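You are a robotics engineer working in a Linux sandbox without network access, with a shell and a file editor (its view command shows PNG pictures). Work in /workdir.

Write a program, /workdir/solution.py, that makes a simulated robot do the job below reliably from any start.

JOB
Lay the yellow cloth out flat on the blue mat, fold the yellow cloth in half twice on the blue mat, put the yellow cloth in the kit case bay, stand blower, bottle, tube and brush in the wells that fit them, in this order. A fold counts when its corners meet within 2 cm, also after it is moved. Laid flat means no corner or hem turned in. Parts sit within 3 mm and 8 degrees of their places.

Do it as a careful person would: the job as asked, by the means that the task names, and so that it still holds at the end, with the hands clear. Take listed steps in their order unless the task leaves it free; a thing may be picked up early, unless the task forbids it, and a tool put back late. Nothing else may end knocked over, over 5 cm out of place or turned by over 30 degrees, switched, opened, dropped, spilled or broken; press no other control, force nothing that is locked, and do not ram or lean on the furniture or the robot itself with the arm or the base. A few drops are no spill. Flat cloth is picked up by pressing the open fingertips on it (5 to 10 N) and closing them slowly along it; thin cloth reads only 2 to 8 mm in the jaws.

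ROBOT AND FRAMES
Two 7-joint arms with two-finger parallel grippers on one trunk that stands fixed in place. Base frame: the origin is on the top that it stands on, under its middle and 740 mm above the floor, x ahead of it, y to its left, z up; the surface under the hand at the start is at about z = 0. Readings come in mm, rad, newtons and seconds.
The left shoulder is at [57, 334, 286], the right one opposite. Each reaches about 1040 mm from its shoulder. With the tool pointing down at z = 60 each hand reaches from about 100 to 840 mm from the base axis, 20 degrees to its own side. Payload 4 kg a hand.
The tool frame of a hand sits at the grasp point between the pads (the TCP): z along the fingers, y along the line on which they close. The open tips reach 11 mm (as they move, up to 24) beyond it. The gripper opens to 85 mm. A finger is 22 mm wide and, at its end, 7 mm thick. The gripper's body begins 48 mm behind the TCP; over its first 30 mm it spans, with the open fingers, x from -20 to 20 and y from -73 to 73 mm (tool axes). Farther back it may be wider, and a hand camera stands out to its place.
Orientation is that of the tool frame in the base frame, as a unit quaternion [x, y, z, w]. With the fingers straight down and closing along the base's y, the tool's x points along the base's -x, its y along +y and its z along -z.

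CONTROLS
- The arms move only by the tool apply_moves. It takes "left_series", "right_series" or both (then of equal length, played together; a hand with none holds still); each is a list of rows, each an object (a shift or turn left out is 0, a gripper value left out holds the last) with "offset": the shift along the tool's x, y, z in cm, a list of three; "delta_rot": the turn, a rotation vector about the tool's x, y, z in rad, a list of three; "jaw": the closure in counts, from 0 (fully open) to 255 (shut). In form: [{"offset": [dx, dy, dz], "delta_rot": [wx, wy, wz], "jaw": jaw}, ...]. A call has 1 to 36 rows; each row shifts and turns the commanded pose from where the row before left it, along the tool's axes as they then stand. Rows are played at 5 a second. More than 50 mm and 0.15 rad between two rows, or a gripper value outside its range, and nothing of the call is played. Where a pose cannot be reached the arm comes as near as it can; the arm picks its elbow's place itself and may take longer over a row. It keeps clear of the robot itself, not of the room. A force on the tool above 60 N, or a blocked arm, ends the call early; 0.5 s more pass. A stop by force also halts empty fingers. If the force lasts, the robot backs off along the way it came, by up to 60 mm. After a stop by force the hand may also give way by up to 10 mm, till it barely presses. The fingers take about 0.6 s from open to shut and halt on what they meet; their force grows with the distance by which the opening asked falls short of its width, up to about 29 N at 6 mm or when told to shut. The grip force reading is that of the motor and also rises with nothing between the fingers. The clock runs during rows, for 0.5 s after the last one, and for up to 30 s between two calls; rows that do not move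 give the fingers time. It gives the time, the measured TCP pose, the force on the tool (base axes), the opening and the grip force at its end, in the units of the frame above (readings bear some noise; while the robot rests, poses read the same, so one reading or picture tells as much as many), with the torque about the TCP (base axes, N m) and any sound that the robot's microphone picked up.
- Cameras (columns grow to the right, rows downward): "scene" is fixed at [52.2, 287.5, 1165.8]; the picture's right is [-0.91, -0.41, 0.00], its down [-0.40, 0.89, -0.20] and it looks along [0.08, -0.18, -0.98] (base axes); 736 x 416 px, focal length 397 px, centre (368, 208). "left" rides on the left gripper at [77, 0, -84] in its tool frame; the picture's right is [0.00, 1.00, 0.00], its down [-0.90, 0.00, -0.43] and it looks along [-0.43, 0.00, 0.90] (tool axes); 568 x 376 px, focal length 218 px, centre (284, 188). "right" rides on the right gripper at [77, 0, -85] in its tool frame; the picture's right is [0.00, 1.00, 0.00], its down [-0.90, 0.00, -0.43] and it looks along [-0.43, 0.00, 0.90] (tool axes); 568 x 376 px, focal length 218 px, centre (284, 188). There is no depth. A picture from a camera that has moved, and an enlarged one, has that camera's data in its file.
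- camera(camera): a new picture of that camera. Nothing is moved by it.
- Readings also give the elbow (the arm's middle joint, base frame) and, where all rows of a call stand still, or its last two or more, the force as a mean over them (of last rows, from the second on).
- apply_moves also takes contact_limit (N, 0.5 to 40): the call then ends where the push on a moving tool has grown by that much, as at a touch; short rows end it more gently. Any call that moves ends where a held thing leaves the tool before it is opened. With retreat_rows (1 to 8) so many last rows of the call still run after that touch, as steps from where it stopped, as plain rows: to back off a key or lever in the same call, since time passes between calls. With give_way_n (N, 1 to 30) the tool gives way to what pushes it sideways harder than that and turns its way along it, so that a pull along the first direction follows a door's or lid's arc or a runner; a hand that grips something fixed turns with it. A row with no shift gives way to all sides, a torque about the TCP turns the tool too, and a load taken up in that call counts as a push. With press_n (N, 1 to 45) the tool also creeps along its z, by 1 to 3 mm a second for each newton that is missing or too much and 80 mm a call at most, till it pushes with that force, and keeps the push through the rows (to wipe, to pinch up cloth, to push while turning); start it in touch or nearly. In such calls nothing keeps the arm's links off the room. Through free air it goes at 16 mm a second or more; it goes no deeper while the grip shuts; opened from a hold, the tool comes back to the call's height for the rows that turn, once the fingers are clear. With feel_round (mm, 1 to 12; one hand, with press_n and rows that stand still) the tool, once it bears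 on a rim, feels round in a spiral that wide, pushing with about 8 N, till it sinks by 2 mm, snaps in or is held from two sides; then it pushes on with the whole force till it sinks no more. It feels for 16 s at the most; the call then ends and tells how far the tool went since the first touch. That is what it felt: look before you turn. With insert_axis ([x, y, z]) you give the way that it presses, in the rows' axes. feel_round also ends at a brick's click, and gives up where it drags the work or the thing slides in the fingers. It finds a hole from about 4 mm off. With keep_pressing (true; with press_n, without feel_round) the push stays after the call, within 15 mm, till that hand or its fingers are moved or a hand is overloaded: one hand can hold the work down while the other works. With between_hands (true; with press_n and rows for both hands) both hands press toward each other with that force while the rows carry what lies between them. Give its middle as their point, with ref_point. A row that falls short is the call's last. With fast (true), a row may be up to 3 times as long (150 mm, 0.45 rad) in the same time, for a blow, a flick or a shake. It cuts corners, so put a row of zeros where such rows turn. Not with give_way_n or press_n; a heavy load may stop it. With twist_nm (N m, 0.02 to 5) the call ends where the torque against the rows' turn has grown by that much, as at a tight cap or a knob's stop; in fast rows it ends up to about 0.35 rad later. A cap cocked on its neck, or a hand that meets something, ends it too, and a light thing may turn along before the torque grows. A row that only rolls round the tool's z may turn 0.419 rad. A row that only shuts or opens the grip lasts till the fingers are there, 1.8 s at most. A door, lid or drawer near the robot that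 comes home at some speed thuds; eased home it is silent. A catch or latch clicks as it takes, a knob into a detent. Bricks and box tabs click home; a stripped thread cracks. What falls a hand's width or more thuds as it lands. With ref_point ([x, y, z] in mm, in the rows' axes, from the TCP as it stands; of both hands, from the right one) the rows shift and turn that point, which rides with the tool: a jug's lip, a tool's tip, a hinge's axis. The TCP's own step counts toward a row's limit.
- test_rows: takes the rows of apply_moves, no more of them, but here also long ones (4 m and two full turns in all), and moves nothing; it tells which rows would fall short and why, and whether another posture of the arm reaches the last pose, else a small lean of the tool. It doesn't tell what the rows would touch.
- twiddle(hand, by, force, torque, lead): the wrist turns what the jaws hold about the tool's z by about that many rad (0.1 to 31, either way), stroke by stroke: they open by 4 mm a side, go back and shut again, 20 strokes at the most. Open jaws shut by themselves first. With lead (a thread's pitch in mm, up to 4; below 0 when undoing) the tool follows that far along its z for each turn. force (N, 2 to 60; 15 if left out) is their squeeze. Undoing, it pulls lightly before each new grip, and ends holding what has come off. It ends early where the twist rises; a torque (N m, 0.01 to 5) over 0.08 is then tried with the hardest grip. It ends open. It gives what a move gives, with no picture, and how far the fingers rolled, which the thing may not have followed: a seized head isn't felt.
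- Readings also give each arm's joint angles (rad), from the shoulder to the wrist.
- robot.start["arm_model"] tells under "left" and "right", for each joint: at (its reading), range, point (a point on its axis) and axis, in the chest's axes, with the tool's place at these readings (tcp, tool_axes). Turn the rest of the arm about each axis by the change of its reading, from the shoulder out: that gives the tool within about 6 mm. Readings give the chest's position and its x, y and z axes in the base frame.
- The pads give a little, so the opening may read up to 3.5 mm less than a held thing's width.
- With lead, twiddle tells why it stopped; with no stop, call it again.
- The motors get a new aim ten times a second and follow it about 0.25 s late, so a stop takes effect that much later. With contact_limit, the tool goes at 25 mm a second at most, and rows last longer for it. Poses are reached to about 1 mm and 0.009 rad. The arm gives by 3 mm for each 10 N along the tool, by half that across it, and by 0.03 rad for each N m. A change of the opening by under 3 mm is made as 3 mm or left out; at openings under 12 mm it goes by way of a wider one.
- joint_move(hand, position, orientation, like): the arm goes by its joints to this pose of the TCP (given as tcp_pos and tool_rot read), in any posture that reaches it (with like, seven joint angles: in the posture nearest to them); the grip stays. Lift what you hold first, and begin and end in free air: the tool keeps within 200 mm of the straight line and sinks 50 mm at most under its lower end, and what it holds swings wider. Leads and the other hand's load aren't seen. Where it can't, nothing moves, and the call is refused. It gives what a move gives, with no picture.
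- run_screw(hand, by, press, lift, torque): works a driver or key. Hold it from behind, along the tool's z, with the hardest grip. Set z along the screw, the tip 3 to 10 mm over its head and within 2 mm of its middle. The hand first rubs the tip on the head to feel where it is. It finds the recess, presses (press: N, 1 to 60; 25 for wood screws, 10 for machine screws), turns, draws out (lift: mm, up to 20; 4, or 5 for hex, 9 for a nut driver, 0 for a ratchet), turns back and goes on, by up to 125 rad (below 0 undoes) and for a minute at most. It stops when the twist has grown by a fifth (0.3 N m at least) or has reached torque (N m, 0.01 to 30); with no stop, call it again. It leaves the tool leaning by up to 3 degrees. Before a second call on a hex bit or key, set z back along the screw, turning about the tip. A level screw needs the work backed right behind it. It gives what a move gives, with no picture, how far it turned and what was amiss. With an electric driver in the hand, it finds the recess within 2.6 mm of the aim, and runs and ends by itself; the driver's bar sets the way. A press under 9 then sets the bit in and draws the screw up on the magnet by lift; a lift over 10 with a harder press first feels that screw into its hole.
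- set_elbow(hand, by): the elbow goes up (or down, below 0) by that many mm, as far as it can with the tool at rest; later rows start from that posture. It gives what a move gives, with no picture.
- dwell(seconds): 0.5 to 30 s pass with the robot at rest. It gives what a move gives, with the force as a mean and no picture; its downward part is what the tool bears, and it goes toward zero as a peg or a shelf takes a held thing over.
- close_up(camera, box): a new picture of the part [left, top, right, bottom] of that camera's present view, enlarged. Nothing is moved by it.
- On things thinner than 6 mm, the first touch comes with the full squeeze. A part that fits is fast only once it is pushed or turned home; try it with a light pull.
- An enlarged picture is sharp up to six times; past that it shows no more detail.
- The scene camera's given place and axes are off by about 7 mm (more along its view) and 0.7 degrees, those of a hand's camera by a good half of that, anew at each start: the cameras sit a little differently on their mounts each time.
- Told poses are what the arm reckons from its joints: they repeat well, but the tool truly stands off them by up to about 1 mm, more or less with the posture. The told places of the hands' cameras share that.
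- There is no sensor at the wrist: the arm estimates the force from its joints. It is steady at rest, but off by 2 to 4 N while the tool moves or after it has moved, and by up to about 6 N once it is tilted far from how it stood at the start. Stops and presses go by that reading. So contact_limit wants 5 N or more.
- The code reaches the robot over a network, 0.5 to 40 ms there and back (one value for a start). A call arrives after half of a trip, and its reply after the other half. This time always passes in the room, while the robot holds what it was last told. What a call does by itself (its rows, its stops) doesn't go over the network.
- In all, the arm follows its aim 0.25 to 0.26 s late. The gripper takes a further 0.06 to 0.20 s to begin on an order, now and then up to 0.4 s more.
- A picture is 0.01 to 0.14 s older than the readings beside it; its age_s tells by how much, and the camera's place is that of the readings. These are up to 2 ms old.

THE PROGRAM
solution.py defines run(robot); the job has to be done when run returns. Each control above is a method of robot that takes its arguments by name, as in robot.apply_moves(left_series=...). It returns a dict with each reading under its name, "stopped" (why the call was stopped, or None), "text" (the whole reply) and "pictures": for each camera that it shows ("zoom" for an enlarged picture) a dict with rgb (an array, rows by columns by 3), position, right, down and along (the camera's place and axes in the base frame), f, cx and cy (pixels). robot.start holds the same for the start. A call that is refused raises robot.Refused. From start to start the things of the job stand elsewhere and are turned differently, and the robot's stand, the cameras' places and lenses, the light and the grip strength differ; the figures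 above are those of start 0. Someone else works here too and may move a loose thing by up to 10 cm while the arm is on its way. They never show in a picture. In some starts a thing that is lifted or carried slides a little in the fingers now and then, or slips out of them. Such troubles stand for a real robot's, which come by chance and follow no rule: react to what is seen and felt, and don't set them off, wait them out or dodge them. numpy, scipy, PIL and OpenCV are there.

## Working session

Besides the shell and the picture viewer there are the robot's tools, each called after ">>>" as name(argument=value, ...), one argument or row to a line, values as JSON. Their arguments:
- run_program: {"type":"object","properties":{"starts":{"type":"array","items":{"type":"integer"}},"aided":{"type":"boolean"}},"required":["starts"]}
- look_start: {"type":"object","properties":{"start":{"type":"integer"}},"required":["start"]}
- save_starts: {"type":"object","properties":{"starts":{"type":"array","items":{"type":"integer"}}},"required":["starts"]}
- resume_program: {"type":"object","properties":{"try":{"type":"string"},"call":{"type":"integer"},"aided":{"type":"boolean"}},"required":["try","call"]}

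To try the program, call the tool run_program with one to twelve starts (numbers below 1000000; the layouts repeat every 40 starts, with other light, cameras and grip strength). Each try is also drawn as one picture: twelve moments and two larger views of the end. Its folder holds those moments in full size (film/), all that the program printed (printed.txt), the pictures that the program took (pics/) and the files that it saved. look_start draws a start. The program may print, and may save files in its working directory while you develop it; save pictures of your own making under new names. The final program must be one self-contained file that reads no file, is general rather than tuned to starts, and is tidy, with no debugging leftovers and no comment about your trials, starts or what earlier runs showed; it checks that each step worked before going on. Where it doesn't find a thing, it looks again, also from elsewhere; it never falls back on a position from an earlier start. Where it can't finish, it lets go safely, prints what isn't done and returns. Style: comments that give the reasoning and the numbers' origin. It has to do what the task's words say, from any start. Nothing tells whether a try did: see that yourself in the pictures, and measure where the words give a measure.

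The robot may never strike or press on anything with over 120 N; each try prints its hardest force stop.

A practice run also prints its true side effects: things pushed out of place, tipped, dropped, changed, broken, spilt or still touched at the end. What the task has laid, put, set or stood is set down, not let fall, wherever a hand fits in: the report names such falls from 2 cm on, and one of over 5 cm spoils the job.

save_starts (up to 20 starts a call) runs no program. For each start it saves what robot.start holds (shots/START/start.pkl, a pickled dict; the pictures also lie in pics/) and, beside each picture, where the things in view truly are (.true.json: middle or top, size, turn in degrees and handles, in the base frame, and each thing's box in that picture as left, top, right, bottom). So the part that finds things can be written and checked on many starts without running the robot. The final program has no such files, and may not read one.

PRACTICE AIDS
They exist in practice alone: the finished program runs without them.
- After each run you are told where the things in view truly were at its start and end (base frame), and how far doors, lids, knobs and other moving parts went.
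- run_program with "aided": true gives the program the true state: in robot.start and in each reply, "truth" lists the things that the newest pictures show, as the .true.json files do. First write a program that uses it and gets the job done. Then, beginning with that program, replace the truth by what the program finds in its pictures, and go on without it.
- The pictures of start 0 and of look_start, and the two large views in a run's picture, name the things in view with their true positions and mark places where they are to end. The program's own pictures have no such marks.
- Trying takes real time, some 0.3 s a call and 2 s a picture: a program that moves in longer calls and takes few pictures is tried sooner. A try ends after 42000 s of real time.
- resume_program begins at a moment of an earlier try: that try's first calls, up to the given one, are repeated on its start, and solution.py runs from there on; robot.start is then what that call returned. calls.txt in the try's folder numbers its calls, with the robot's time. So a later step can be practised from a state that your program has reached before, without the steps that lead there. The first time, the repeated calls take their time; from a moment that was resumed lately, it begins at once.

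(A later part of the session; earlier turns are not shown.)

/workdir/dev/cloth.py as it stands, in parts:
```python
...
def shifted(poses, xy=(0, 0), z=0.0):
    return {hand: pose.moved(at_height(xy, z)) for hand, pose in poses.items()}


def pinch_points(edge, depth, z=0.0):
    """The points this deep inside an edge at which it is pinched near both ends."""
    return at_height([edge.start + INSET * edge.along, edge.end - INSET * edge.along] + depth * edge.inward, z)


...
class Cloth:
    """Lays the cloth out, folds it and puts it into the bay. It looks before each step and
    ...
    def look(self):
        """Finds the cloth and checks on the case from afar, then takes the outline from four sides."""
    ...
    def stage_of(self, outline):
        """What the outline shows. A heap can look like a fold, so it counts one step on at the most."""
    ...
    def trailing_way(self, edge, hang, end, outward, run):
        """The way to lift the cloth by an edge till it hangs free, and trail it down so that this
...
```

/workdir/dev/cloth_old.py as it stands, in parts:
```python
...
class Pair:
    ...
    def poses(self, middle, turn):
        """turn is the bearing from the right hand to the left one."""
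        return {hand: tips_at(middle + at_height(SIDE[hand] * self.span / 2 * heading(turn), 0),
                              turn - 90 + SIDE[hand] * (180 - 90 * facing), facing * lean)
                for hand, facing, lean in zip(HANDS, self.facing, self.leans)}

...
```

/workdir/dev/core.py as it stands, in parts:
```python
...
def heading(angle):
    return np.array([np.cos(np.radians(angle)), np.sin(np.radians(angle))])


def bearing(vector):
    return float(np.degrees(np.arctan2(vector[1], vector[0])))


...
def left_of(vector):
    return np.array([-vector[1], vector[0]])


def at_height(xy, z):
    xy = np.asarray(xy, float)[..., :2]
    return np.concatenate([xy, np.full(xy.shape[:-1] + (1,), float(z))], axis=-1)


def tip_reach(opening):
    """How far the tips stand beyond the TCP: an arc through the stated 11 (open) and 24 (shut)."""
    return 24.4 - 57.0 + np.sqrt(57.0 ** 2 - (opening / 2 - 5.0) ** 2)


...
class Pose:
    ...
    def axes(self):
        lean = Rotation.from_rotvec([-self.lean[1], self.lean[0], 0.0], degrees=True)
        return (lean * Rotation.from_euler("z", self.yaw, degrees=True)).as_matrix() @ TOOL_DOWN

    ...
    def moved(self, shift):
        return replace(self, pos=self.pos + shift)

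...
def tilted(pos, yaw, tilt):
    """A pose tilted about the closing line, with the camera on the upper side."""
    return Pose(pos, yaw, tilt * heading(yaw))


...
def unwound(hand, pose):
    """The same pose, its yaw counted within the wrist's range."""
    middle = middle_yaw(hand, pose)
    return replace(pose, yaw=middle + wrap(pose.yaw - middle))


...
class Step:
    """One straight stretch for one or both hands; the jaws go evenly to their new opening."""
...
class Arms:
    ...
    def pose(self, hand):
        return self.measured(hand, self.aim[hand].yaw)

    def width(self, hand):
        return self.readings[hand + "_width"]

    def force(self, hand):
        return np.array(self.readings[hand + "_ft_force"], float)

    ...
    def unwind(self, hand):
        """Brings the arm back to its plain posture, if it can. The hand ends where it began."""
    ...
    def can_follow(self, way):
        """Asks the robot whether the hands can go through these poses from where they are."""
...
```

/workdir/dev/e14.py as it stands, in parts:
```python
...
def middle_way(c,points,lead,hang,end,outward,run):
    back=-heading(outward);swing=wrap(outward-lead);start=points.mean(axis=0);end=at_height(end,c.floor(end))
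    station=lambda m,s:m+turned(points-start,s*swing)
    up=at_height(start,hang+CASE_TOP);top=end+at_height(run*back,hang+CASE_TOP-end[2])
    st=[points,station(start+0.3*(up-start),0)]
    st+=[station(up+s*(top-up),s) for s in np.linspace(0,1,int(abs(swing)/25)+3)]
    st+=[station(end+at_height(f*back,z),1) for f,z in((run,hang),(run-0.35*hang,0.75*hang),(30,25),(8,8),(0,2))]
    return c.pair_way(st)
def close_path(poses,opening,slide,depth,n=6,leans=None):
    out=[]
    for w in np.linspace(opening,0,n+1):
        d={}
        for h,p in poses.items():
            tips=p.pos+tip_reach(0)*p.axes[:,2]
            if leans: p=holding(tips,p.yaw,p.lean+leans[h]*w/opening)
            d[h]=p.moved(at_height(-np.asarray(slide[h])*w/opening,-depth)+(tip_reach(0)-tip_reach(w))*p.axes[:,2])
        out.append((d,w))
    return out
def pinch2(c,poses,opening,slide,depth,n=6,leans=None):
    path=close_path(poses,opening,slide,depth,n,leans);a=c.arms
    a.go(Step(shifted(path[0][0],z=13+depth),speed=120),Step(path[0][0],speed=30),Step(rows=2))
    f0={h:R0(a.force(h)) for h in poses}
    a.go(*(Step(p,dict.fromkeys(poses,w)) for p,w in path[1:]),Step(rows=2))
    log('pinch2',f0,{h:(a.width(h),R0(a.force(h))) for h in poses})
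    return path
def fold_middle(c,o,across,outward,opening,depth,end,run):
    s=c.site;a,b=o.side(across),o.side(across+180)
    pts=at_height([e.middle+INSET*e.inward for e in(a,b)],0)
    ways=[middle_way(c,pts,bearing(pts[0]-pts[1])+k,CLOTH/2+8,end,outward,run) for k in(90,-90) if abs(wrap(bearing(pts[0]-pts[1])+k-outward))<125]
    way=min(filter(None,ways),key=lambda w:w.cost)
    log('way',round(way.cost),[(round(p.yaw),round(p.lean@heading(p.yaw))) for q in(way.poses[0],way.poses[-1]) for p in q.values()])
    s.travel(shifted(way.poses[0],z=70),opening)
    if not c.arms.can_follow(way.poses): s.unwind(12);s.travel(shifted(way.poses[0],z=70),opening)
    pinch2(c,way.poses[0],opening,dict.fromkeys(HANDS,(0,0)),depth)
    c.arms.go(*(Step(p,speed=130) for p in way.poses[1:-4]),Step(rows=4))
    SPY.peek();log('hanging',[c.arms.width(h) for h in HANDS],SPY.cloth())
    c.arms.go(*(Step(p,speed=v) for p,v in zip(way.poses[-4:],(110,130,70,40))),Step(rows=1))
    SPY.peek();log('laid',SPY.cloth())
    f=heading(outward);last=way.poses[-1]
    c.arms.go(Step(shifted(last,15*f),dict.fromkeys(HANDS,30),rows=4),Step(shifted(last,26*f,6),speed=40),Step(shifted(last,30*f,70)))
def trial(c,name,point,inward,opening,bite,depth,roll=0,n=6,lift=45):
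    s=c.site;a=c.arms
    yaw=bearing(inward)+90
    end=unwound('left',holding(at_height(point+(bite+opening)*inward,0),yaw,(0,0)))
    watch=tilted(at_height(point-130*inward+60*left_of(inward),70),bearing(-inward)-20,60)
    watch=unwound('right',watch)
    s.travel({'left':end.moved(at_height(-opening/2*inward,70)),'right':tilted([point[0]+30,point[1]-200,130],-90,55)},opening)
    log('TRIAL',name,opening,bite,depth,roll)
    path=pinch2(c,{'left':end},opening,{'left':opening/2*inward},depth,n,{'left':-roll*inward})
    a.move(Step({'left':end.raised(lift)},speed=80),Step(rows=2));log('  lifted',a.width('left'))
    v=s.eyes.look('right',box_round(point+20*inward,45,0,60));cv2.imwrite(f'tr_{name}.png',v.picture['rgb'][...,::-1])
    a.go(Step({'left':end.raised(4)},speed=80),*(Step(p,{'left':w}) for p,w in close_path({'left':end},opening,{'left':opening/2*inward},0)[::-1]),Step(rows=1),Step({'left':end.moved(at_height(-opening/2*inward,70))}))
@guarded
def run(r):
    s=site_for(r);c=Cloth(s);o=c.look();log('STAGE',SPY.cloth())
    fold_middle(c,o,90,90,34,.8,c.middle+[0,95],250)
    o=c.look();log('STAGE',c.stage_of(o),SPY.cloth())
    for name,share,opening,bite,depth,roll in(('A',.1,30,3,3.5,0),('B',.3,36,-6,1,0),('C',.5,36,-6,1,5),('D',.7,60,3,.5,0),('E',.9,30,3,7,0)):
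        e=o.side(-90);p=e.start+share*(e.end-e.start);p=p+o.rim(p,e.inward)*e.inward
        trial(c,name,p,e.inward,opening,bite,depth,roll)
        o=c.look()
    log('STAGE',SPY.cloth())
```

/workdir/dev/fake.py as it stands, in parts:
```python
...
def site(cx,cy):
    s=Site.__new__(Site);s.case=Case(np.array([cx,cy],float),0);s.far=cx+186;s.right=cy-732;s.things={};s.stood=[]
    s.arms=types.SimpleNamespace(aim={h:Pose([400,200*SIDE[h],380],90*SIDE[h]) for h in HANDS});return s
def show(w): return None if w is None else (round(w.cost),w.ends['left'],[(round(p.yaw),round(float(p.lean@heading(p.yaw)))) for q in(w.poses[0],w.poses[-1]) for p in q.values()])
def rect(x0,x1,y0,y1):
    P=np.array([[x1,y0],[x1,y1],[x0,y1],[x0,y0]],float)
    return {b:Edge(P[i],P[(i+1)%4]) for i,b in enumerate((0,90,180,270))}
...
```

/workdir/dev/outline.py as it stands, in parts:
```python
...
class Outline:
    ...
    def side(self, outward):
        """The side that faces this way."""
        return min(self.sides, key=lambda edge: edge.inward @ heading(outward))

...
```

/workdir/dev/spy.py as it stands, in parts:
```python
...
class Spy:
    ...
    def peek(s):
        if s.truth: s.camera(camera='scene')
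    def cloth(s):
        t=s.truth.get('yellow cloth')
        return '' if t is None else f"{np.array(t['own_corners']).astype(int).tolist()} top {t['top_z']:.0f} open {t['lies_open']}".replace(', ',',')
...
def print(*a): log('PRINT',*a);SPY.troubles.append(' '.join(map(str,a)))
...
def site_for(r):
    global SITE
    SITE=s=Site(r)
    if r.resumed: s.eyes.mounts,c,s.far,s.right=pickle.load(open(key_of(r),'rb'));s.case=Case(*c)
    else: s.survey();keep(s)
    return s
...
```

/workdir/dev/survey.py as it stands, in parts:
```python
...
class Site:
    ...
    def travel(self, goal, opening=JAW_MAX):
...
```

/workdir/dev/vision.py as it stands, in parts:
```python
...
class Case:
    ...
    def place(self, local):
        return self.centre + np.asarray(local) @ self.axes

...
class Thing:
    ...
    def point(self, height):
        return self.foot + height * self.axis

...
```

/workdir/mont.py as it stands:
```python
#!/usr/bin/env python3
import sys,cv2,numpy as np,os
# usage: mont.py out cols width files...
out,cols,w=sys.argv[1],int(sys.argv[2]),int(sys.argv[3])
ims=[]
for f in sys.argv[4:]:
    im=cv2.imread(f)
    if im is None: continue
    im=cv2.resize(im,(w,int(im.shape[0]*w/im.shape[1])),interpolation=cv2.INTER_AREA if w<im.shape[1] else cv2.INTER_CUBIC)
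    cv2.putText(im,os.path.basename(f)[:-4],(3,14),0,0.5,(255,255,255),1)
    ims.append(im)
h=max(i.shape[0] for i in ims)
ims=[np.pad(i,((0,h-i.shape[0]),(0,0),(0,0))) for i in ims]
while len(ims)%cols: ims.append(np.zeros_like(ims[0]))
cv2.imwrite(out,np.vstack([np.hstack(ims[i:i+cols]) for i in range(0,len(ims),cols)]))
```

>>> resume_program(
  try="018_start11",
  call=256,
  aided=true,
)

```text
start 11: the program ran to its end; ended at 376 s after 16 calls; force stops 0; side effects: none; picture: runs/019_start11/film.png
truly, at the start (base frame, mm): yellow cloth middle [256.0, -31.0, 16.0], its own corners [[302.0, -169.0, 1.0], [236.0, -82.0, 2.0], [288.0, 77.0, 1.0], [283.0, -52.0, 34.0]], 25% lying open; blue mat top [235.0, -40.0, 0.0], turned 90.0 degrees; kit case bay top [377.0, 260.0, 4.0], turned 90.0 degrees; air blower middle [179.0, -324.0, 58.0], turned -146.0 degrees; lens fluid bottle middle [153.0, -167.0, 40.0], turned 176.0 degrees; swab tube middle [273.0, -245.0, 40.0], turned -76.0 degrees; lens brush middle [294.0, -288.0, 37.0], turned 58.0 degrees; kit case middle [345.0, 260.0, 14.0], turned 90.0 degrees
truly, at the end (base frame, mm): yellow cloth middle [352.0, -58.0, 1.0], its own corners [[194.0, -217.0, 1.0], [200.0, 97.0, 1.0], [504.0, 99.0, 1.0], [503.0, -211.0, 1.0]], 99% lying open; blue mat top [235.0, -40.0, 0.0], turned 90.0 degrees; kit case bay top [377.0, 260.0, 4.0], turned 90.0 degrees; air blower middle [176.0, -381.0, 58.0], turned -146.0 degrees; lens fluid bottle middle [399.0, -365.0, 40.0], turned -93.0 degrees; swab tube middle [256.0, -364.0, 40.0], turned -46.0 degrees; lens brush middle [335.0, -378.0, 37.0], turned 58.0 degrees; kit case middle [345.0, 260.0, 14.0], turned 90.0 degrees
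truly, parts that move: brown shipping box lid flap turns from 90 (shut) to 0 (open) degrees: 0 at the start, 0 to 0 on the way, 0 at the end; brown shipping box lid turns from 90 (shut) to 0 (open) degrees: 0 at the start, 0 to 0 on the way, 0 at the end; brown shipping box right lid wing turns from 90 (shut) to 0 (open) degrees: 0 at the start, 0 to 0 on the way, 0 at the end; brown shipping box left lid wing turns from 90 (shut) to 0 (open) degrees: 0 at the start, 0 to 0 on the way, 0 at the end
ValueError('min() iterable argument is empty') 376s stages  troubles 0
```

```bash
cd /workdir && cat dev/fake.py
```

```text
from off import *
G=code('core','vision','survey','outline','hang','cloth','parts');G['log']=lambda *a:None;G['DEBUG']=False;G['R0']=lambda *a:''
globals().update({k:v for k,v in G.items() if not k.startswith('__')})
import types,time
def site(cx,cy):
    s=Site.__new__(Site);s.case=Case(np.array([cx,cy],float),0);s.far=cx+186;s.right=cy-732;s.things={};s.stood=[]
    s.arms=types.SimpleNamespace(aim={h:Pose([400,200*SIDE[h],380],90*SIDE[h]) for h in HANDS});return s
def show(w): return None if w is None else (round(w.cost),w.ends['left'],[(round(p.yaw),round(float(p.lean@heading(p.yaw)))) for q in(w.poses[0],w.poses[-1]) for p in q.values()])
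def rect(x0,x1,y0,y1):
    P=np.array([[x1,y0],[x1,y1],[x0,y1],[x0,y0]],float)
    return {b:Edge(P[i],P[(i+1)%4]) for i,b in enumerate((0,90,180,270))}
if __name__=='__main__':
  for cx,cy in((345,360),(295,360),(345,260),(295,260)):
    c=Cloth(site(cx,cy));m=c.middle;print('==',cx,cy,m)
    R=rect(m[0]-155,m[0]+155,m[1]-155,m[1]+155)
    for b,out in((0,0),(180,180),(90,0),(90,180),(270,0),(270,180)):
        t=time.time();end=m+155*heading(out);run=min(end[0]-29-NEAR,370) if out==0 else 335
        print('spread',b,out,show(c.trailing_way(R[b],281,end,out,run)),round(time.time()-t,1))
    def fold(R,o,layers):
        start,end=pinch_points(R[o],29),pinch_points(R[(o+180)%360],29,4+3*layers)[::-1]
        t=time.time();print('fold',o,show(c.pair_way([start+s*(end-start)+90*np.sin(np.pi*s)*UP for s in np.linspace(0,1,11)])),round(time.time()-t,1))
    fold(R,180,1)
    R=rect(m[0],m[0]+155,m[1]-155,m[1]+155);fold(R,90,2);fold(R,270,2)
    for y in(m[1]-150,m[1]):
        R=rect(m[0],m[0]+150,y,y+155);print('stow',show(c.trailing_way(R[0],133,c.site.case.place(BAY_MIDDLE+[75,0]),0,135)))
```

```bash
cd /workdir/dev && cat > t10.py <<'E'
from fake import *
src=open('/workdir/dev/e14.py').read();exec(src[:src.index('@guarded')])
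for cx,cy in((345,260),(345,360),(295,360),(295,260)):
    c=Cloth(site(cx,cy));m=c.middle;print('==',cx,cy,m)
    R=rect(m[0]-155,m[0]+155,m[1]-155,m[1]+155)
    pts=at_height([e.middle+INSET*e.inward for e in(R[90],R[270])],0)
    for lead,out,end in((0,90,m+[0,95]),(180,90,m+[0,95]),(0,-90,m+[0,-95]),(180,-90,m+[0,-95]),(0,0,m+[110,0]),(180,180,m+[-60,0])):
        print(lead,out,show(middle_way(c,pts,lead,163,end,out,250)))
    pts=at_height([e.middle+INSET*e.inward for e in(R[0],R[180])],0)
    for lead,out,end in((90,90,m+[0,95]),(-90,-90,m+[0,-95])):
        print('x',lead,out,show(middle_way(c,pts,lead,163,end,out,250)))
E
python3 t10.py
```

```text
== 345 260 [358. -55.]
0 90 None
180 90 None
0 -90 (20, 0, [(90, 0), (-90, 0), (0, 0), (-180, -5)])
180 -90 (15, 0, [(90, 0), (-90, 0), (180, 0), (0, 0)])
0 0 (0, 0, [(90, 0), (-90, 0), (90, 0), (-90, 0)])
180 180 (0, 0, [(90, 0), (-90, 0), (90, 0), (-90, 0)])
x 90 90 None
x -90 -90 (4, 1, [(0, 0), (-180, 0), (0, 0), (-180, 0)])
== 345 360 [358.  45.]
0 90 (20, 0, [(90, 0), (-90, 0), (180, -5), (0, 0)])
180 90 (15, 0, [(90, 0), (-90, 0), (0, 0), (-180, 0)])
0 -90 None
180 -90 None
0 0 (0, 0, [(90, 0), (-90, 0), (90, 0), (-90, 0)])
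180 180 (0, 0, [(90, 0), (-90, 0), (90, 0), (-90, 0)])
x 90 90 (4, 0, [(0, 0), (0, 0), (0, 0), (0, 0)])
x -90 -90 None
== 295 360 [308.  45.]
0 90 (30, 0, [(90, 0), (-90, 0), (180, -15), (0, 0)])
180 90 (15, 0, [(90, 0), (-90, 0), (0, 0), (-180, 0)])
0 -90 (15, 0, [(90, 0), (-90, 0), (0, 0), (-180, 0)])
180 -90 (15, 0, [(90, 0), (-90, 0), (180, 0), (0, 0)])
0 0 (0, 0, [(90, 0), (-90, 0), (90, 0), (-90, 0)])
180 180 (5, 0, [(90, 0), (-90, 0), (90, -5), (-90, 0)])
x 90 90 (4, 0, [(0, 0), (0, 0), (0, 0), (0, 0)])
x -90 -90 (4, 1, [(180, 0), (0, 0), (180, 0), (0, 0)])
== 295 260 [308. -55.]
0 90 (15, 0, [(90, 0), (-90, 0), (180, 0), (0, 0)])
180 90 (15, 0, [(90, 0), (-90, 0), (0, 0), (-180, 0)])
0 -90 (30, 0, [(90, 0), (-90, 0), (0, 0), (-180, -15)])
180 -90 (15, 0, [(90, 0), (-90, 0), (180, 0), (0, 0)])
0 0 (0, 0, [(90, 0), (-90, 0), (90, 0), (-90, 0)])
180 180 (10, 0, [(90, 0), (-90, 0), (90, 0), (-90, -10)])
x 90 90 (4, 0, [(0, 0), (-180, 0), (0, 0), (-180, 0)])
x -90 -90 (4, 1, [(180, 0), (0, 0), (180, 0), (0, 0)])
```

```bash
cd /workdir && python3 - <<'E'
s=open('dev/e14.py').read()
i=s.index('def trial');a,b=s[:i],s[i:]
b=b.replace("'left'","'L'").replace("'right'","'left'").replace("'L'","'right'")
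b=b.replace("    watch=tilted(at_height(point-130*inward+60*left_of(inward),70),bearing(-inward)-20,60)\n    watch=unwound('left',watch)\n","")
b=b.replace("tilted([point[0]+30,point[1]-200,130],-90,55)","tilted([max(point[0]+60,380),point[1]+150,110],60,50)")
b=b.replace("fold_middle(c,o,90,90,34,.8,c.middle+[0,95],250)","fold_middle(c,o,90,-90,34,.8,c.middle+[0,-95],250)").replace("o.side(-90)","o.side(90)")
open('dev/e14.py','w').write(a+b)
E
./mk core vision survey outline hang cloth parts spy e14
```

```text
(no output)
```

>>> resume_program(
  try="018_start11",
  call=256,
  aided=true,
)

```text
start 11: the program ran to its end; ended at 518 s after 133 calls; force stops 0; side effects: none; picture: runs/020_start11/film.png
truly, at the start (base frame, mm): yellow cloth middle [256.0, -31.0, 16.0], its own corners [[302.0, -169.0, 1.0], [236.0, -82.0, 2.0], [288.0, 77.0, 1.0], [283.0, -52.0, 34.0]], 25% lying open; blue mat top [235.0, -40.0, 0.0], turned 90.0 degrees; kit case bay top [377.0, 260.0, 4.0], turned 90.0 degrees; air blower middle [179.0, -324.0, 58.0], turned -146.0 degrees; lens fluid bottle middle [153.0, -167.0, 40.0], turned 176.0 degrees; swab tube middle [273.0, -245.0, 40.0], turned -76.0 degrees; lens brush middle [294.0, -288.0, 37.0], turned 58.0 degrees; kit case middle [345.0, 260.0, 14.0], turned 90.0 degrees
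truly, at the end (base frame, mm): yellow cloth middle [358.0, -74.0, 5.0], its own corners [[499.0, 5.0, 1.0], [216.0, -4.0, 6.0], [230.0, -7.0, 12.0], [474.0, 10.0, 2.0]], 45% lying open; blue mat top [235.0, -40.0, 0.0], turned 90.0 degrees; kit case bay top [377.0, 260.0, 4.0], turned 90.0 degrees; air blower middle [176.0, -381.0, 58.0], turned -146.0 degrees; lens fluid bottle middle [399.0, -365.0, 40.0], turned -93.0 degrees; swab tube middle [256.0, -364.0, 40.0], turned -46.0 degrees; lens brush middle [335.0, -378.0, 37.0], turned 58.0 degrees; kit case middle [345.0, 260.0, 14.0], turned 90.0 degrees
truly, parts that move: brown shipping box lid flap turns from 90 (shut) to 0 (open) degrees: 0 at the start, 0 to 0 on the way, 0 at the end
ok 518s stages  troubles 0
```

```bash
cd /workdir; d=$(ls -d runs/*_start11 | tail -1); grep -v look $d/log.txt | cut -c1-170; python3 mont.py pics/a.png 4 400 $d/o0[1-6].png $d/tr_*.png
```

```text
#16 376s STAGE [[194,-217,1],[200,97,1],[504,99,1],[503,-211,1]] top 11 open 0.99
#16 376s way 16 [(90, 0), (-90, 0), (180, 0), (0, 0)]
#21 389s pinch2 {'left': '[-2,0,6]', 'right': '[0,-2,6]'} {'left': (1.9, '[-2,1,6]'), 'right': (1.9, '[1,-1,6]')}
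#23 395s hanging [1.9, 1.9] [[518,90,18],[206,88,22],[199,100,21],[512,93,25]] top 176 open 0.08
#25 399s laid [[517,-9,1],[201,-13,3],[198,-8,1],[513,-7,1]] top 15 open 0.49
#38 412s sides [[152,156],[319,313]] 7.0
#38 412s STAGE 0 [[517,-8,1],[202,-13,3],[199,-8,1],[513,-8,1]] top 11 open 0.51
#40 416s TRIAL A 30 3 3.5 0
#42 420s pinch2 {'right': '[0,-2,10]'} {'right': (6.4, '[0,1,9]')}
#43 422s   lifted 1.9
#59 437s TRIAL B 36 -6 1 0
#61 441s pinch2 {'right': '[-1,0,6]'} {'right': (1.9, '[0,2,5]')}
#62 443s   lifted 1.9
#78 458s TRIAL C 36 -6 1 5
#80 462s pinch2 {'right': '[0,-1,6]'} {'right': (1.9, '[0,1,5]')}
#81 464s   lifted 1.9
#97 479s TRIAL D 60 3 0.5 0
#99 483s pinch2 {'right': '[0,-1,6]'} {'right': (3.5, '[2,2,6]')}
#100 484s   lifted 3.5
#116 500s TRIAL E 30 3 7 0
#118 505s pinch2 {'right': '[-1,-2,21]'} {'right': (6.1, '[-1,4,22]')}
#119 506s   lifted 1.6
#133 518s STAGE [[499,5,1],[216,-4,6],[230,-7,12],[474,10,2]] top 29 open 0.45
```

View /workdir/pics/a.png

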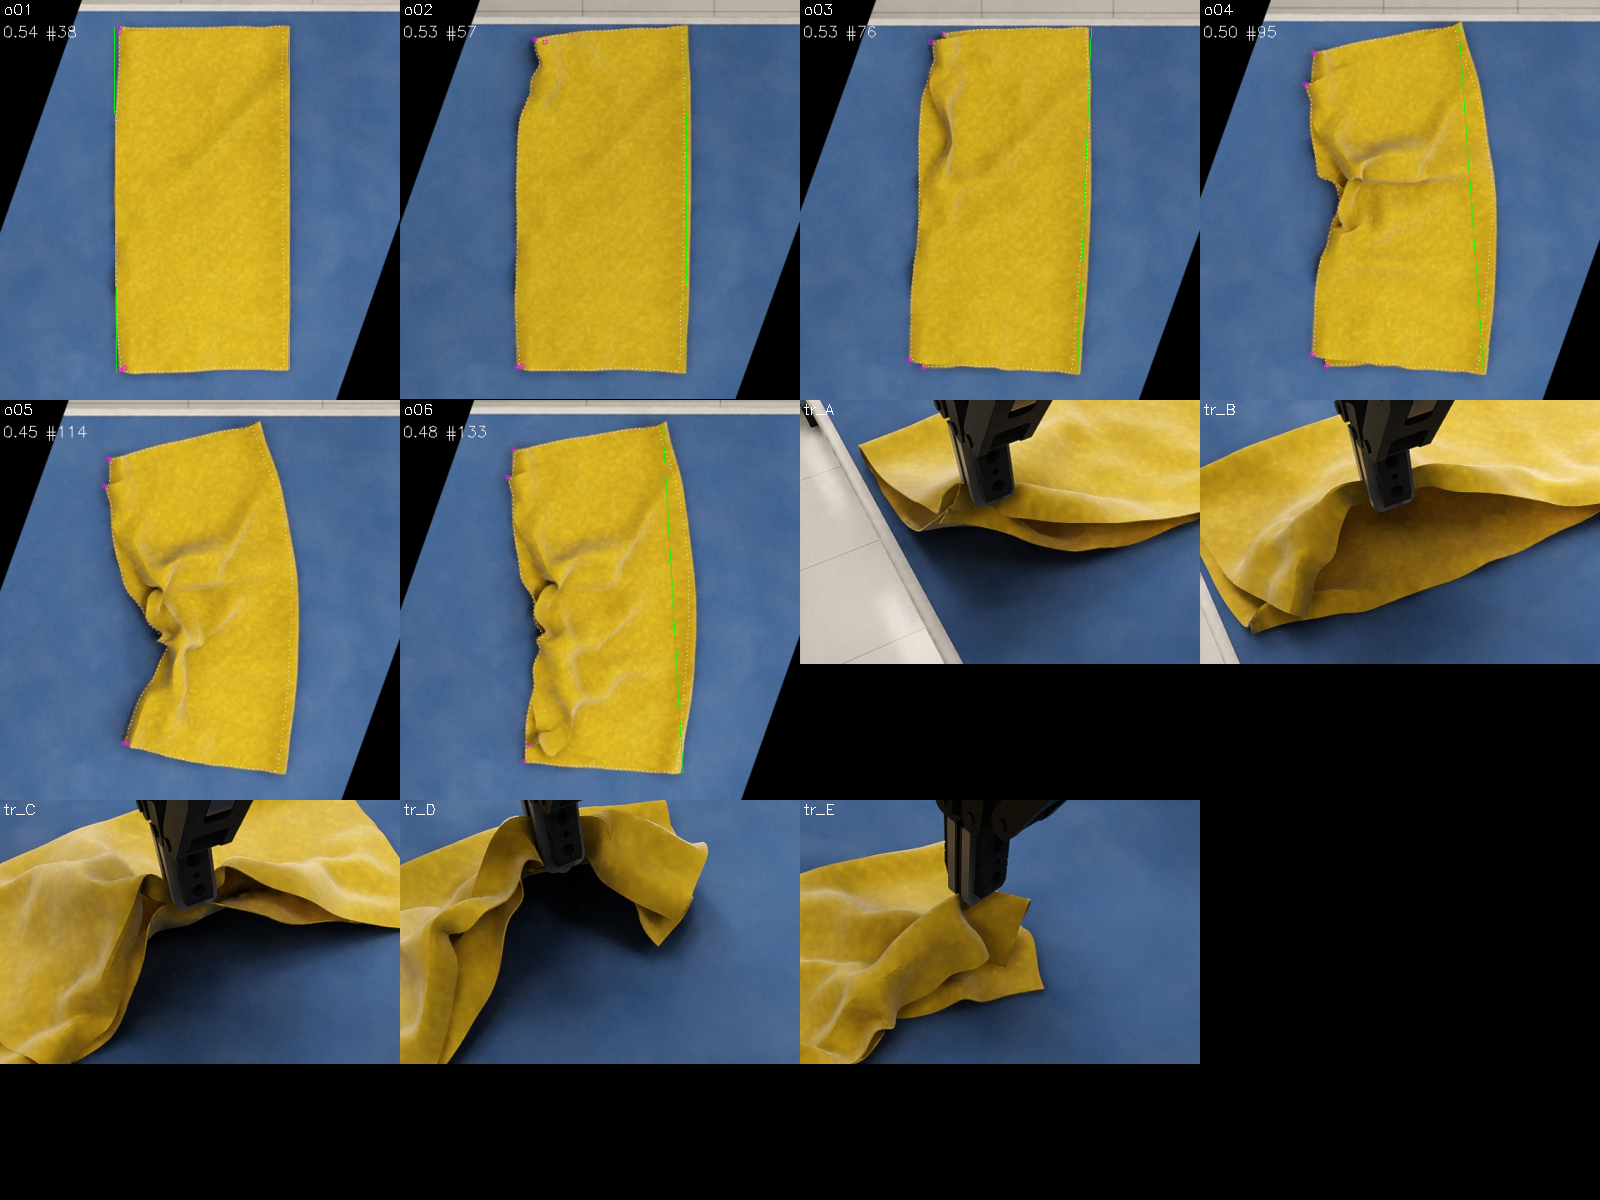

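```bash
cd /workdir; head -3 runs/020_start11/calls.txt; grep -n "41[12]\.. s" runs/020_start11/calls.txt | head; python3 - <<'E'
s=open('/workdir/dev/e14.py').read()
s=s[:s.index('def trial')]
s=s.replace("    pinch2(c,way.poses[0],opening,dict.fromkeys(HANDS,(0,0)),depth)\n","""    for d in depth:
        path=pinch2(c,way.poses[0],opening,dict.fromkeys(HANDS,(0,0)),d,8)
        c.arms.go(Step(shifted(way.poses[0],z=6),speed=30),Step(rows=2));log('widths',[c.arms.width(h) for h in HANDS])
        if min(c.arms.width(h) for h in HANDS)>2.8 or d is depth[-1]: break
        c.arms.go(*(Step(p,dict.fromkeys(HANDS,w)) for p,w in path[::-1]),Step(rows=1),Step(shifted(path[0][0],z=15)))
""")
open('/workdir/dev/lib1.py','w').write(s)
open('/workdir/dev/e15.py','w').write('''
@guarded
def run(r):
    s=site_for(r);c=Cloth(s);o=c.look();log('STAGE',SPY.cloth())
    fold_middle(c,o,90,0,60,[.5,1.5,-.5],c.middle+[110,20],250)
    o=c.look();log('STAGE',c.stage_of(o),SPY.cloth())
''')
E
./mk core vision survey outline hang cloth parts spy lib1 e15
cd dev; cat > t10.py <<'E'
from fake import *
exec(open('/workdir/dev/lib1.py').read())
c=Cloth(site(345,260));m=c.middle
R=rect(200,515,-163,-8)
pts=at_height([e.middle+INSET*e.inward for e in(R[90],R[270])],0)
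print(show(middle_way(c,pts,0,163,m+[110,20],0,250)))
E
python3 t10.py
```

```text
1 4.3 s joint_move
2 4.3 s test_rows
3 6.7 s apply_moves
292:292 411.8 s apply_moves
293:293 411.9 s close_up
294:294 411.9 s close_up
295:295 412.1 s test_rows
(29, 0, [(270, -5), (-270, -5), (270, -5), (-270, -5)])
```

>>> resume_program(
  try="020_start11",
  call=294,
  aided=true,
)

```text
start 11: the program ran to its end; ended at 458 s after 39 calls; force stops 0; side effects: none; picture: runs/021_start11/film.png
truly, at the start (base frame, mm): yellow cloth middle [256.0, -31.0, 16.0], its own corners [[302.0, -169.0, 1.0], [236.0, -82.0, 2.0], [288.0, 77.0, 1.0], [283.0, -52.0, 34.0]], 25% lying open; blue mat top [235.0, -40.0, 0.0], turned 90.0 degrees; kit case bay top [377.0, 260.0, 4.0], turned 90.0 degrees; air blower middle [179.0, -324.0, 58.0], turned -146.0 degrees; lens fluid bottle middle [153.0, -167.0, 40.0], turned 176.0 degrees; swab tube middle [273.0, -245.0, 40.0], turned -76.0 degrees; lens brush middle [294.0, -288.0, 37.0], turned 58.0 degrees; kit case middle [345.0, 260.0, 14.0], turned 90.0 degrees
truly, at the end (base frame, mm): yellow cloth middle [412.0, -30.0, 4.0], its own corners [[319.0, 41.0, 1.0], [342.0, 37.0, 6.0], [342.0, 42.0, 3.0], [359.0, 58.0, 12.0]], 28% lying open; blue mat top [235.0, -40.0, 0.0], turned 90.0 degrees; kit case bay top [377.0, 260.0, 4.0], turned 90.0 degrees; air blower middle [176.0, -381.0, 58.0], turned -146.0 degrees; lens fluid bottle middle [399.0, -365.0, 40.0], turned -93.0 degrees; swab tube middle [256.0, -364.0, 40.0], turned -46.0 degrees; lens brush middle [335.0, -378.0, 37.0], turned 58.0 degrees; kit case middle [345.0, 260.0, 14.0], turned 90.0 degrees
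truly, parts that move: brown shipping box lid flap turns from 90 (shut) to 0 (open) degrees: 0 at the start, 0 to 0 on the way, 0 at the end
ok 458s stages  troubles 0
```

```bash
cd /workdir; d=$(ls -d runs/*_start11 | tail -1); grep -v look $d/log.txt | cut -c1-170; ls $d/pics | grep scene; python3 mont.py pics/a.png 3 400 $d/o0[0-6].png
```

```text
#16 421s STAGE [[517,-8,1],[202,-13,3],[199,-8,1],[513,-8,1]] top 11 open 0.51
#16 421s way 30 [(272, -5), (-268, -5), (270, -5), (-270, -5)]
#21 434s pinch2 {'left': '[-2,1,6]', 'right': '[-1,-1,7]'} {'left': (2.9, '[-1,-2,5]'), 'right': (4.8, '[0,-1,9]')}
#22 436s widths [2.9, 3.2]
#24 441s hanging [2.9, 3.2] [[233,35,7],[211,32,33],[209,36,34],[238,50,39]] top 189 open 0.06
#26 445s laid [[317,38,1],[339,34,6],[337,39,3],[357,58,10]] top 28 open 0.26
#39 458s sides [[161,154],[181,160]] 12.0
#39 458s STAGE 0 [[319,41,1],[342,37,6],[342,42,3],[359,58,12]] top 22 open 0.28
336_scene.json
336_scene.png
359_scene.json
359_scene.png
361_scene.json
361_scene.png
```

View /workdir/pics/a.png

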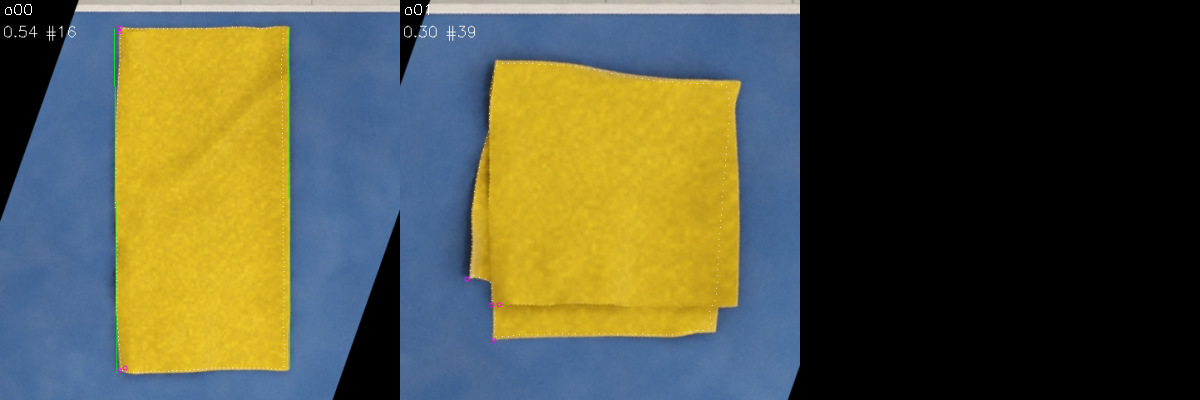

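```bash
cd /workdir && python3 - <<'E'
s=open('/workdir/dev/lib1.py').read()
s=s.replace("""    f0={h:R0(a.force(h)) for h in poses}""","""    def st(q,w): return [(a.width(h),round(float(a.force(h)[2])),R0([(a.pose(h).pos+tip_reach(w)*q[h].axes[:,2])[2],a.pose(h).pos[2]-q[h].pos[2]],1)) for h in q]
    f0=st(*path[0])""").replace("{h:(a.width(h),R0(a.force(h))) for h in poses})","st(*path[-1]))")
s=s.replace("p.lean+leans[h]*w/opening","p.lean+leans[h]")
s+='''
def stow2(c,o,opening=38,outside=7,roll=6,depth=.5):
    global BITE,PINCH
    case,edge,s=c.site.case,o.side(0),c.site
    keep=BITE,PINCH;BITE,PINCH=-outside,opening
    way=c.trailing_way(edge,CLOTH/2-BITE-PINCH+12,case.place(BAY_MIDDLE+[CLOTH/4,0]),case.turn,135)
    log('way',round(way.cost),[(round(p.yaw),round(p.lean@heading(p.yaw))) for q in(way.poses[0],way.poses[-1]) for p in q.values()])
    poses={h:p.moved(at_height(o.rim(pinch_points(edge,0)[way.ends[h]][:2],edge.inward)*edge.inward,0)) for h,p in way.poses[0].items()}
    BITE,PINCH=keep
    s.travel(shifted(poses,-opening/2*edge.inward,70),opening)
    if not c.arms.can_follow(way.poses): s.unwind(12);s.travel(shifted(poses,-opening/2*edge.inward,70),opening)
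    pinch2(c,poses,opening,dict.fromkeys(HANDS,opening/2*edge.inward),depth,7,dict.fromkeys(HANDS,-roll*edge.inward))
    c.arms.go(*(Step(p,speed=130) for p in way.poses[1:-4]),Step(rows=4))
    SPY.peek();log('hanging',[c.arms.width(h) for h in HANDS],SPY.cloth())
    c.arms.go(*(Step(p,speed=v) for p,v in zip(way.poses[-4:-1],(110,130,70))),Step(shifted(way.poses[-1],z=4),speed=40),Step(rows=1))
    SPY.peek();log('laid',SPY.cloth())
    f=heading(case.turn);last=shifted(way.poses[-1],z=4)
    c.arms.go(Step(shifted(last,15*f),dict.fromkeys(HANDS,30),rows=4),Step(shifted(last,26*f,8),speed=40),Step(shifted(last,30*f,70)))
'''
open('/workdir/dev/lib1.py','w').write(s)
open('/workdir/dev/e15.py','w').write('''
@guarded
def run(r):
    s=site_for(r);c=Cloth(s);o=c.look()
    fold_middle(c,o,90,0,36,[2,3,1],c.middle+[110,20],250)
    o=c.look();log('STAGE',c.stage_of(o),SPY.cloth())
    stow2(c,o)
    o=c.look();log('STAGE',c.stage_of(o),SPY.cloth())
''')
E
./mk core vision survey outline hang cloth parts spy lib1 e15
cat > ll <<'E'
#!/bin/bash
cd /workdir; d=$(ls -d runs/*_start* | tail -1); grep -vE "look|sides" $d/log.txt | cut -c1-${1:-170} | tr -d "'" ; python3 mont.py pics/a.png 3 340 $d/o0[1-6].png
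E
chmod +x ll
```

```text
(no output)
```

>>> resume_program(
  try="020_start11",
  call=294,
  aided=true,
)

```text
start 11: the program ran to its end; ended at 550 s after 72 calls; force stops 0; side effects: none; picture: runs/022_start11/film.png
truly, at the start (base frame, mm): yellow cloth middle [256.0, -31.0, 16.0], its own corners [[302.0, -169.0, 1.0], [236.0, -82.0, 2.0], [288.0, 77.0, 1.0], [283.0, -52.0, 34.0]], 25% lying open; blue mat top [235.0, -40.0, 0.0], turned 90.0 degrees; kit case bay top [377.0, 260.0, 4.0], turned 90.0 degrees; air blower middle [179.0, -324.0, 58.0], turned -146.0 degrees; lens fluid bottle middle [153.0, -167.0, 40.0], turned 176.0 degrees; swab tube middle [273.0, -245.0, 40.0], turned -76.0 degrees; lens brush middle [294.0, -288.0, 37.0], turned 58.0 degrees; kit case middle [345.0, 260.0, 14.0], turned 90.0 degrees
truly, at the end (base frame, mm): yellow cloth middle [365.0, 247.0, 14.0], its own corners [[273.0, 220.0, 5.0], [280.0, 225.0, 7.0], [305.0, 345.0, 5.0], [319.0, 335.0, 6.0]], 26% lying open; blue mat top [235.0, -40.0, 0.0], turned 90.0 degrees; kit case bay top [377.0, 260.0, 4.0], turned 90.0 degrees; air blower middle [176.0, -381.0, 58.0], turned -146.0 degrees; lens fluid bottle middle [399.0, -365.0, 40.0], turned -93.0 degrees; swab tube middle [256.0, -364.0, 40.0], turned -46.0 degrees; lens brush middle [335.0, -378.0, 37.0], turned 58.0 degrees; brown shipping box lid flap middle [315.0, 543.0, 2.0], turned to 0.0 degrees (shut 90.0, open 0.0); kit case middle [345.0, 260.0, 14.0], turned 90.0 degrees; brown shipping box left lid wing middle [421.0, 641.0, 2.0], turned to 0.0 degrees (shut 90.0, open 0.0)
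truly, parts that move: brown shipping box lid flap turns from 90 (shut) to 0 (open) degrees: 0 at the start, 0 to 0 on the way, 0 at the end; brown shipping box lid turns from 90 (shut) to 0 (open) degrees: 0 at the start, 0 to 0 on the way, 0 at the end; brown shipping box right lid wing turns from 90 (shut) to 0 (open) degrees: 0 at the start, 0 to 0 on the way, 0 at the end; brown shipping box left lid wing turns from 90 (shut) to 0 (open) degrees: 0 at the start, 0 to 0 on the way, 0 at the end; brown shipping box left back ear turns from 90 (shut) to 0 (open) degrees: 0 at the start, 0 to 0 on the way, 0 at the end; brown shipping box back wall turns from 90 (shut) to 0 (open) degrees: -0 at the start, -0 to -0 on the way, -0 at the end
ok 550s stages  troubles 0
```

```bash
cd /workdir && ./ll
```

```text
#16 421s way 30 [(272, -5), (-268, -5), (270, -5), (-270, -5)]
#21 440s pinch2 [(35.2, 8, [2.4,3.4]), (35.5, 10, [2.4,3.4])] [(2.9, 5, [2.3,3.4]), (3.2, 8, [2.2,3.3])]
#22 441s widths [1.9, 2.6]
#25 459s pinch2 [(36.5, 9, [2.4,4.4]), (36.5, 12, [2.2,4.2])] [(4.8, 7, [2.5,4.6]), (4.5, 10, [2.4,4.5])]
#26 461s widths [1.9, 2.9]
#29 484s pinch2 [(35.8, 5, [2.4,2.4]), (36.5, 7, [2.2,2.2])] [(1.9, 4, [2.3,2.4]), (4.5, 5, [2.4,2.5])]
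#30 485s widths [1.9, 3.8]
#32 490s hanging [1.9, 3.8] [[237,-26,1],[209,-48,1],[215,39,21],[227,32,22]] top 178 open 0.08
#34 494s laid [[295,-16,1],[298,-34,7],[344,56,1],[352,56,2]] top 27 open 0.26
#47 507s STAGE 0 [[297,-15,1],[300,-33,7],[346,56,1],[354,57,2]] top 26 open 0.27
#47 507s way 30 [(270, -5), (-270, -5), (270, -5), (-270, -5)]
#52 519s pinch2 [(39.7, 5, [3.0,2.5]), (40.0, 6, [3.0,2.5])] [(1.9, 4, [2.5,2.1]), (6.7, 4, [2.0,1.6])]
#54 525s hanging [1.9, 2.6] [[270,212,5],[273,210,8],[285,330,16],[285,334,8]] top 164 open 0.12
#56 528s laid [[273,220,5],[280,225,8],[303,345,5],[317,336,6]] top 37 open 0.23
#58 532s unwind left 64
#63 542s unwind right 61
#72 550s STAGE 0 [[273,220,5],[280,225,7],[305,345,5],[319,335,6]] top 36 open 0.26
```

View /workdir/pics/a.png

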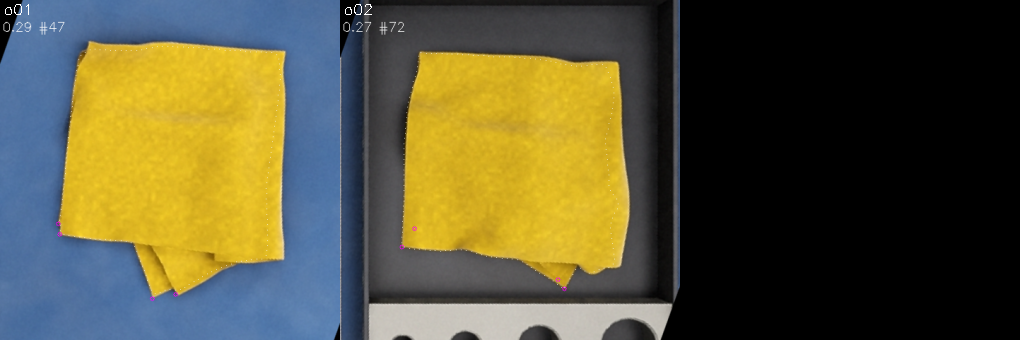

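```bash
cd /workdir
f(){ cut -c1-${1:-150} | sed -e 's/ top / t/' -e "s/'left'/L/" -e "s/'right'/R/"; }; sed -n '279,284p' runs/018_start18/calls.txt | tr '\n' ';'; echo; echo == 7; grep -nE "case|!|PRINT" runs/018_start7/log.txt | f 200 | head; echo == 9; awk '/CLEARED/{p=1} p' runs/018_start9/log.txt | grep -E "STAGE|PRINT|spread|snatch|tips|corner|level|!" | f 150; python3 mont.py pics/a.png 5 300 runs/018_start9/o0[2-9].png runs/018_start7/o0[6-7].png
```

```text
279 403.1 s apply_moves;280 407.1 s apply_moves;281 409.4 s apply_moves;282 411.9 s apply_moves;283 417.1 s apply_moves;284 418.6 s apply_moves;
== 7
92:#358 564s case anew [259,289] -2.0736665365437963 0.9
== 9
#90 86s STAGE 0 [[306,-109,1],[266,-16,11],[333,63,2],[362,23,50]] t66 open 0.22
#90 86s spread 180 faces 154 to 180
#97 100s corner [254,-25,24] 30.0 [0,0] [19,96,113,118]
#124 147s tips [[285,7],[248,5],[264,4],[232,2]]
#127 169s snatch 285 7.2 44 [374,81,204] -62 1.7
#128 172s    ! ['right hand out of reach, approached as far as the arm can: row 15 (row 15: joint 1 at its end (1 is at the shoulder); short by 7.0 mm
#128 172s PRINT Trying again: a move ended early: right hand out of reach, approached as far as the arm can: row 15 (row 15: joint 1 at its end (1 is 
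#129 174s    ! ['right hand out of reach, approached as far as the arm can: row 4 (row 4: joint 1 at its end (1 is at the shoulder); short by 11.0 mm 
#148 205s STAGE 0 [[256,-39,1],[381,45,1],[461,150,1],[299,33,20]] t37 open 0.38
#148 205s spread 134 faces -17 to 0
#170 239s STAGE 0 [[214,-80,1],[441,0,1],[510,187,1],[206,149,1]] t28 open 0.73
#170 239s spread 310 faces 97 to 180
#194 277s STAGE 0 [[519,-115,1],[499,187,12],[207,202,1],[205,-106,1]] t12 open 0.97
#194 277s spread 310 faces -91 to 180
#201 289s    ! ['stopped in row 18 (right hand): the held thing left the tool; the commanded pose is now the measured one']
#201 289s PRINT Trying again: a move ended early: stopped in row 18 (right hand): the held thing left the tool; the commanded pose is now the measured
#221 324s STAGE 0 [[422,19,2],[360,137,1],[449,7,20],[184,54,1]] t45 open 0.35
#221 324s corner [412,162,24] 30.0 [0,0] [57,144,160,252]
#248 362s tips [[267,7],[239,3],[283,2],[242,2]]
#251 385s snatch 267 6.6 66 [383,10,227] -62 2.1
#252 389s level 244 [2.1, 2.1]
#266 404s STAGE 0 [[460,5,8],[274,124,1],[280,37,1],[223,-146,1]] t34 open 0.63
#266 404s spread 274 faces -56 to 0
#273 415s spread 254 faces 172 to 180
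#278 418s PRINT Trying again: the cloth is no longer where it was
#293 436s STAGE 0 [[462,11,1],[274,124,1],[280,36,1],[220,-145,1]] t34 open 0.65
#293 436s spread 279 faces -56 to 0
#315 466s STAGE 0 [[493,187,1],[201,171,12],[216,-128,12],[500,-97,1]] t14 open 0.93
#315 466s spread 302 faces -177 to 180
#337 496s STAGE 0 [[519,210,1],[223,195,8],[219,-104,1],[517,-100,1]] t12 open 0.96
#337 496s corner [251,-85,24] 30.0 [0,0] [37,266,281,399]
#365 538s tips [[263,5],[328,4],[339,4],[274,3]]
#368 552s snatch 263 3.2 67 [380,6,231] -62 0.0
#371 574s snatch 328 2.3 98 [374,-31,172] -70 2.1
#372 578s level 303 [1.7, 2.1]
```

View /workdir/pics/a.png

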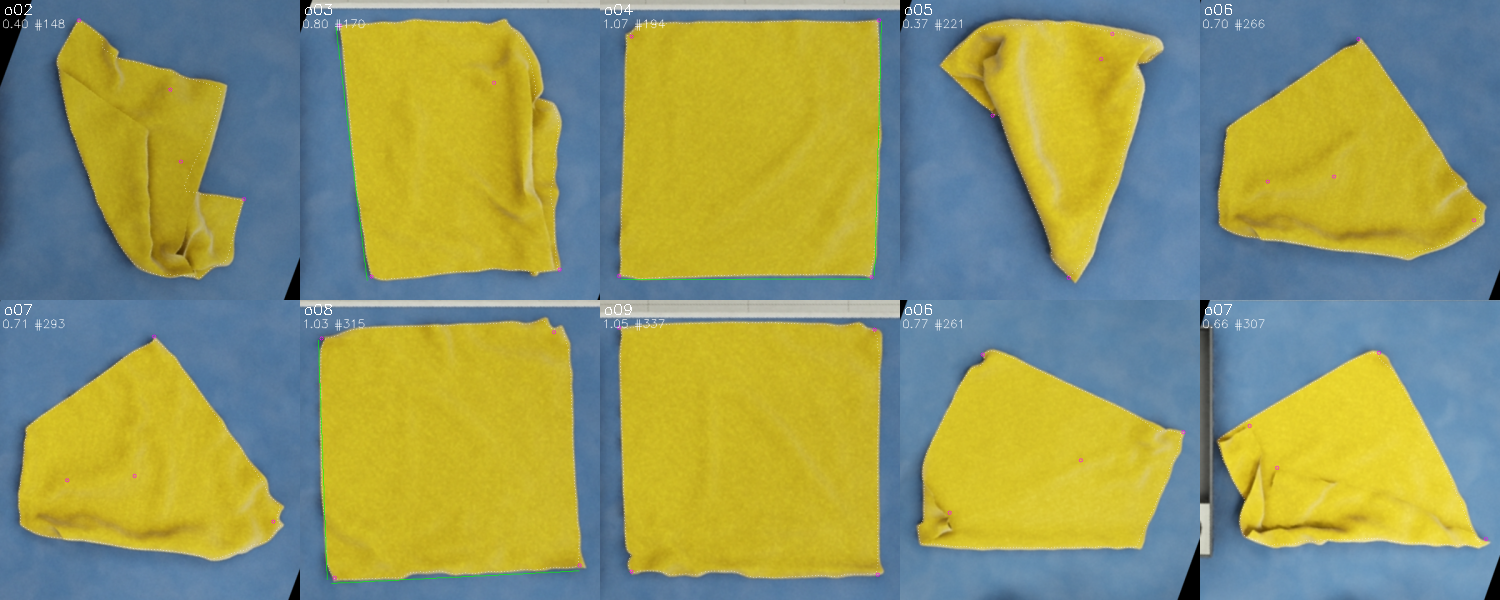

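```bash
cd /workdir && awk '$1=="#307",$1=="#324"' runs/018_start7/log.txt | cut -c1-170; ls runs/018_start7/film | tr '\n' ' '; python3 - <<'E'
import glob,json,os
fs=sorted(glob.glob('/workdir/runs/018_start7/pics/*.png'))
sel=[f for f in fs if 292<=int(os.path.basename(f)[:3])<=322]
print([os.path.basename(f) for f in sel])
E
```

```text
#307 460s look o07
#307 460s sides [[260,306],[141,304]] 15.2
#307 460s STAGE 0 [[312,147,5],[255,110,4],[159,-171,8],[410,-27,4]] top 38 open 0.6
#307 460s spread 235 faces 30 to 0
#309 466s way 10 [(120, 0), (-240, 0), (90, 0), (-270, 0)]
#311 466s shift [-2,6] 0.98
#312 466s shift [-1,-2] 0.99
#313 470s pinch {'left': (34.4, '[2,1,10]'), 'right': (1.6, '[0,1,4]')}
#314 473s spread 233 faces 29 to 0
#316 475s way 10 [(119, 0), (-241, 0), (90, 0), (-270, 0)]
#318 475s shift [-4,1] 0.92
#319 475s shift [2,-2] 0.94
#320 478s pinch {'left': (35.2, '[2,2,7]'), 'right': (1.6, '[2,2,5]')}
#321 482s corner [298,146,24] 30.0 [0,0] [14,54,211,350]
#324 492s pinch {'left': (2.0, '[0,0,9]')}
00_0s.png 01_26s.png 02_63s.png 03_86s.png 04_133s.png 05_179s.png 06_238s.png 07_286s.png 08_404s.png 09_487s.png 10_612s.png 11_620s.png ['293_zoom.png', '294_zoom.png', '302_zoom.png', '305_zoom.png', '307_zoom.png', '309_zoom.png', '311_zoom.png', '313_zoom.png', '315_zoom.png', '317_zoom.png', '319_zoom.png', '321_zoom.png']
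```

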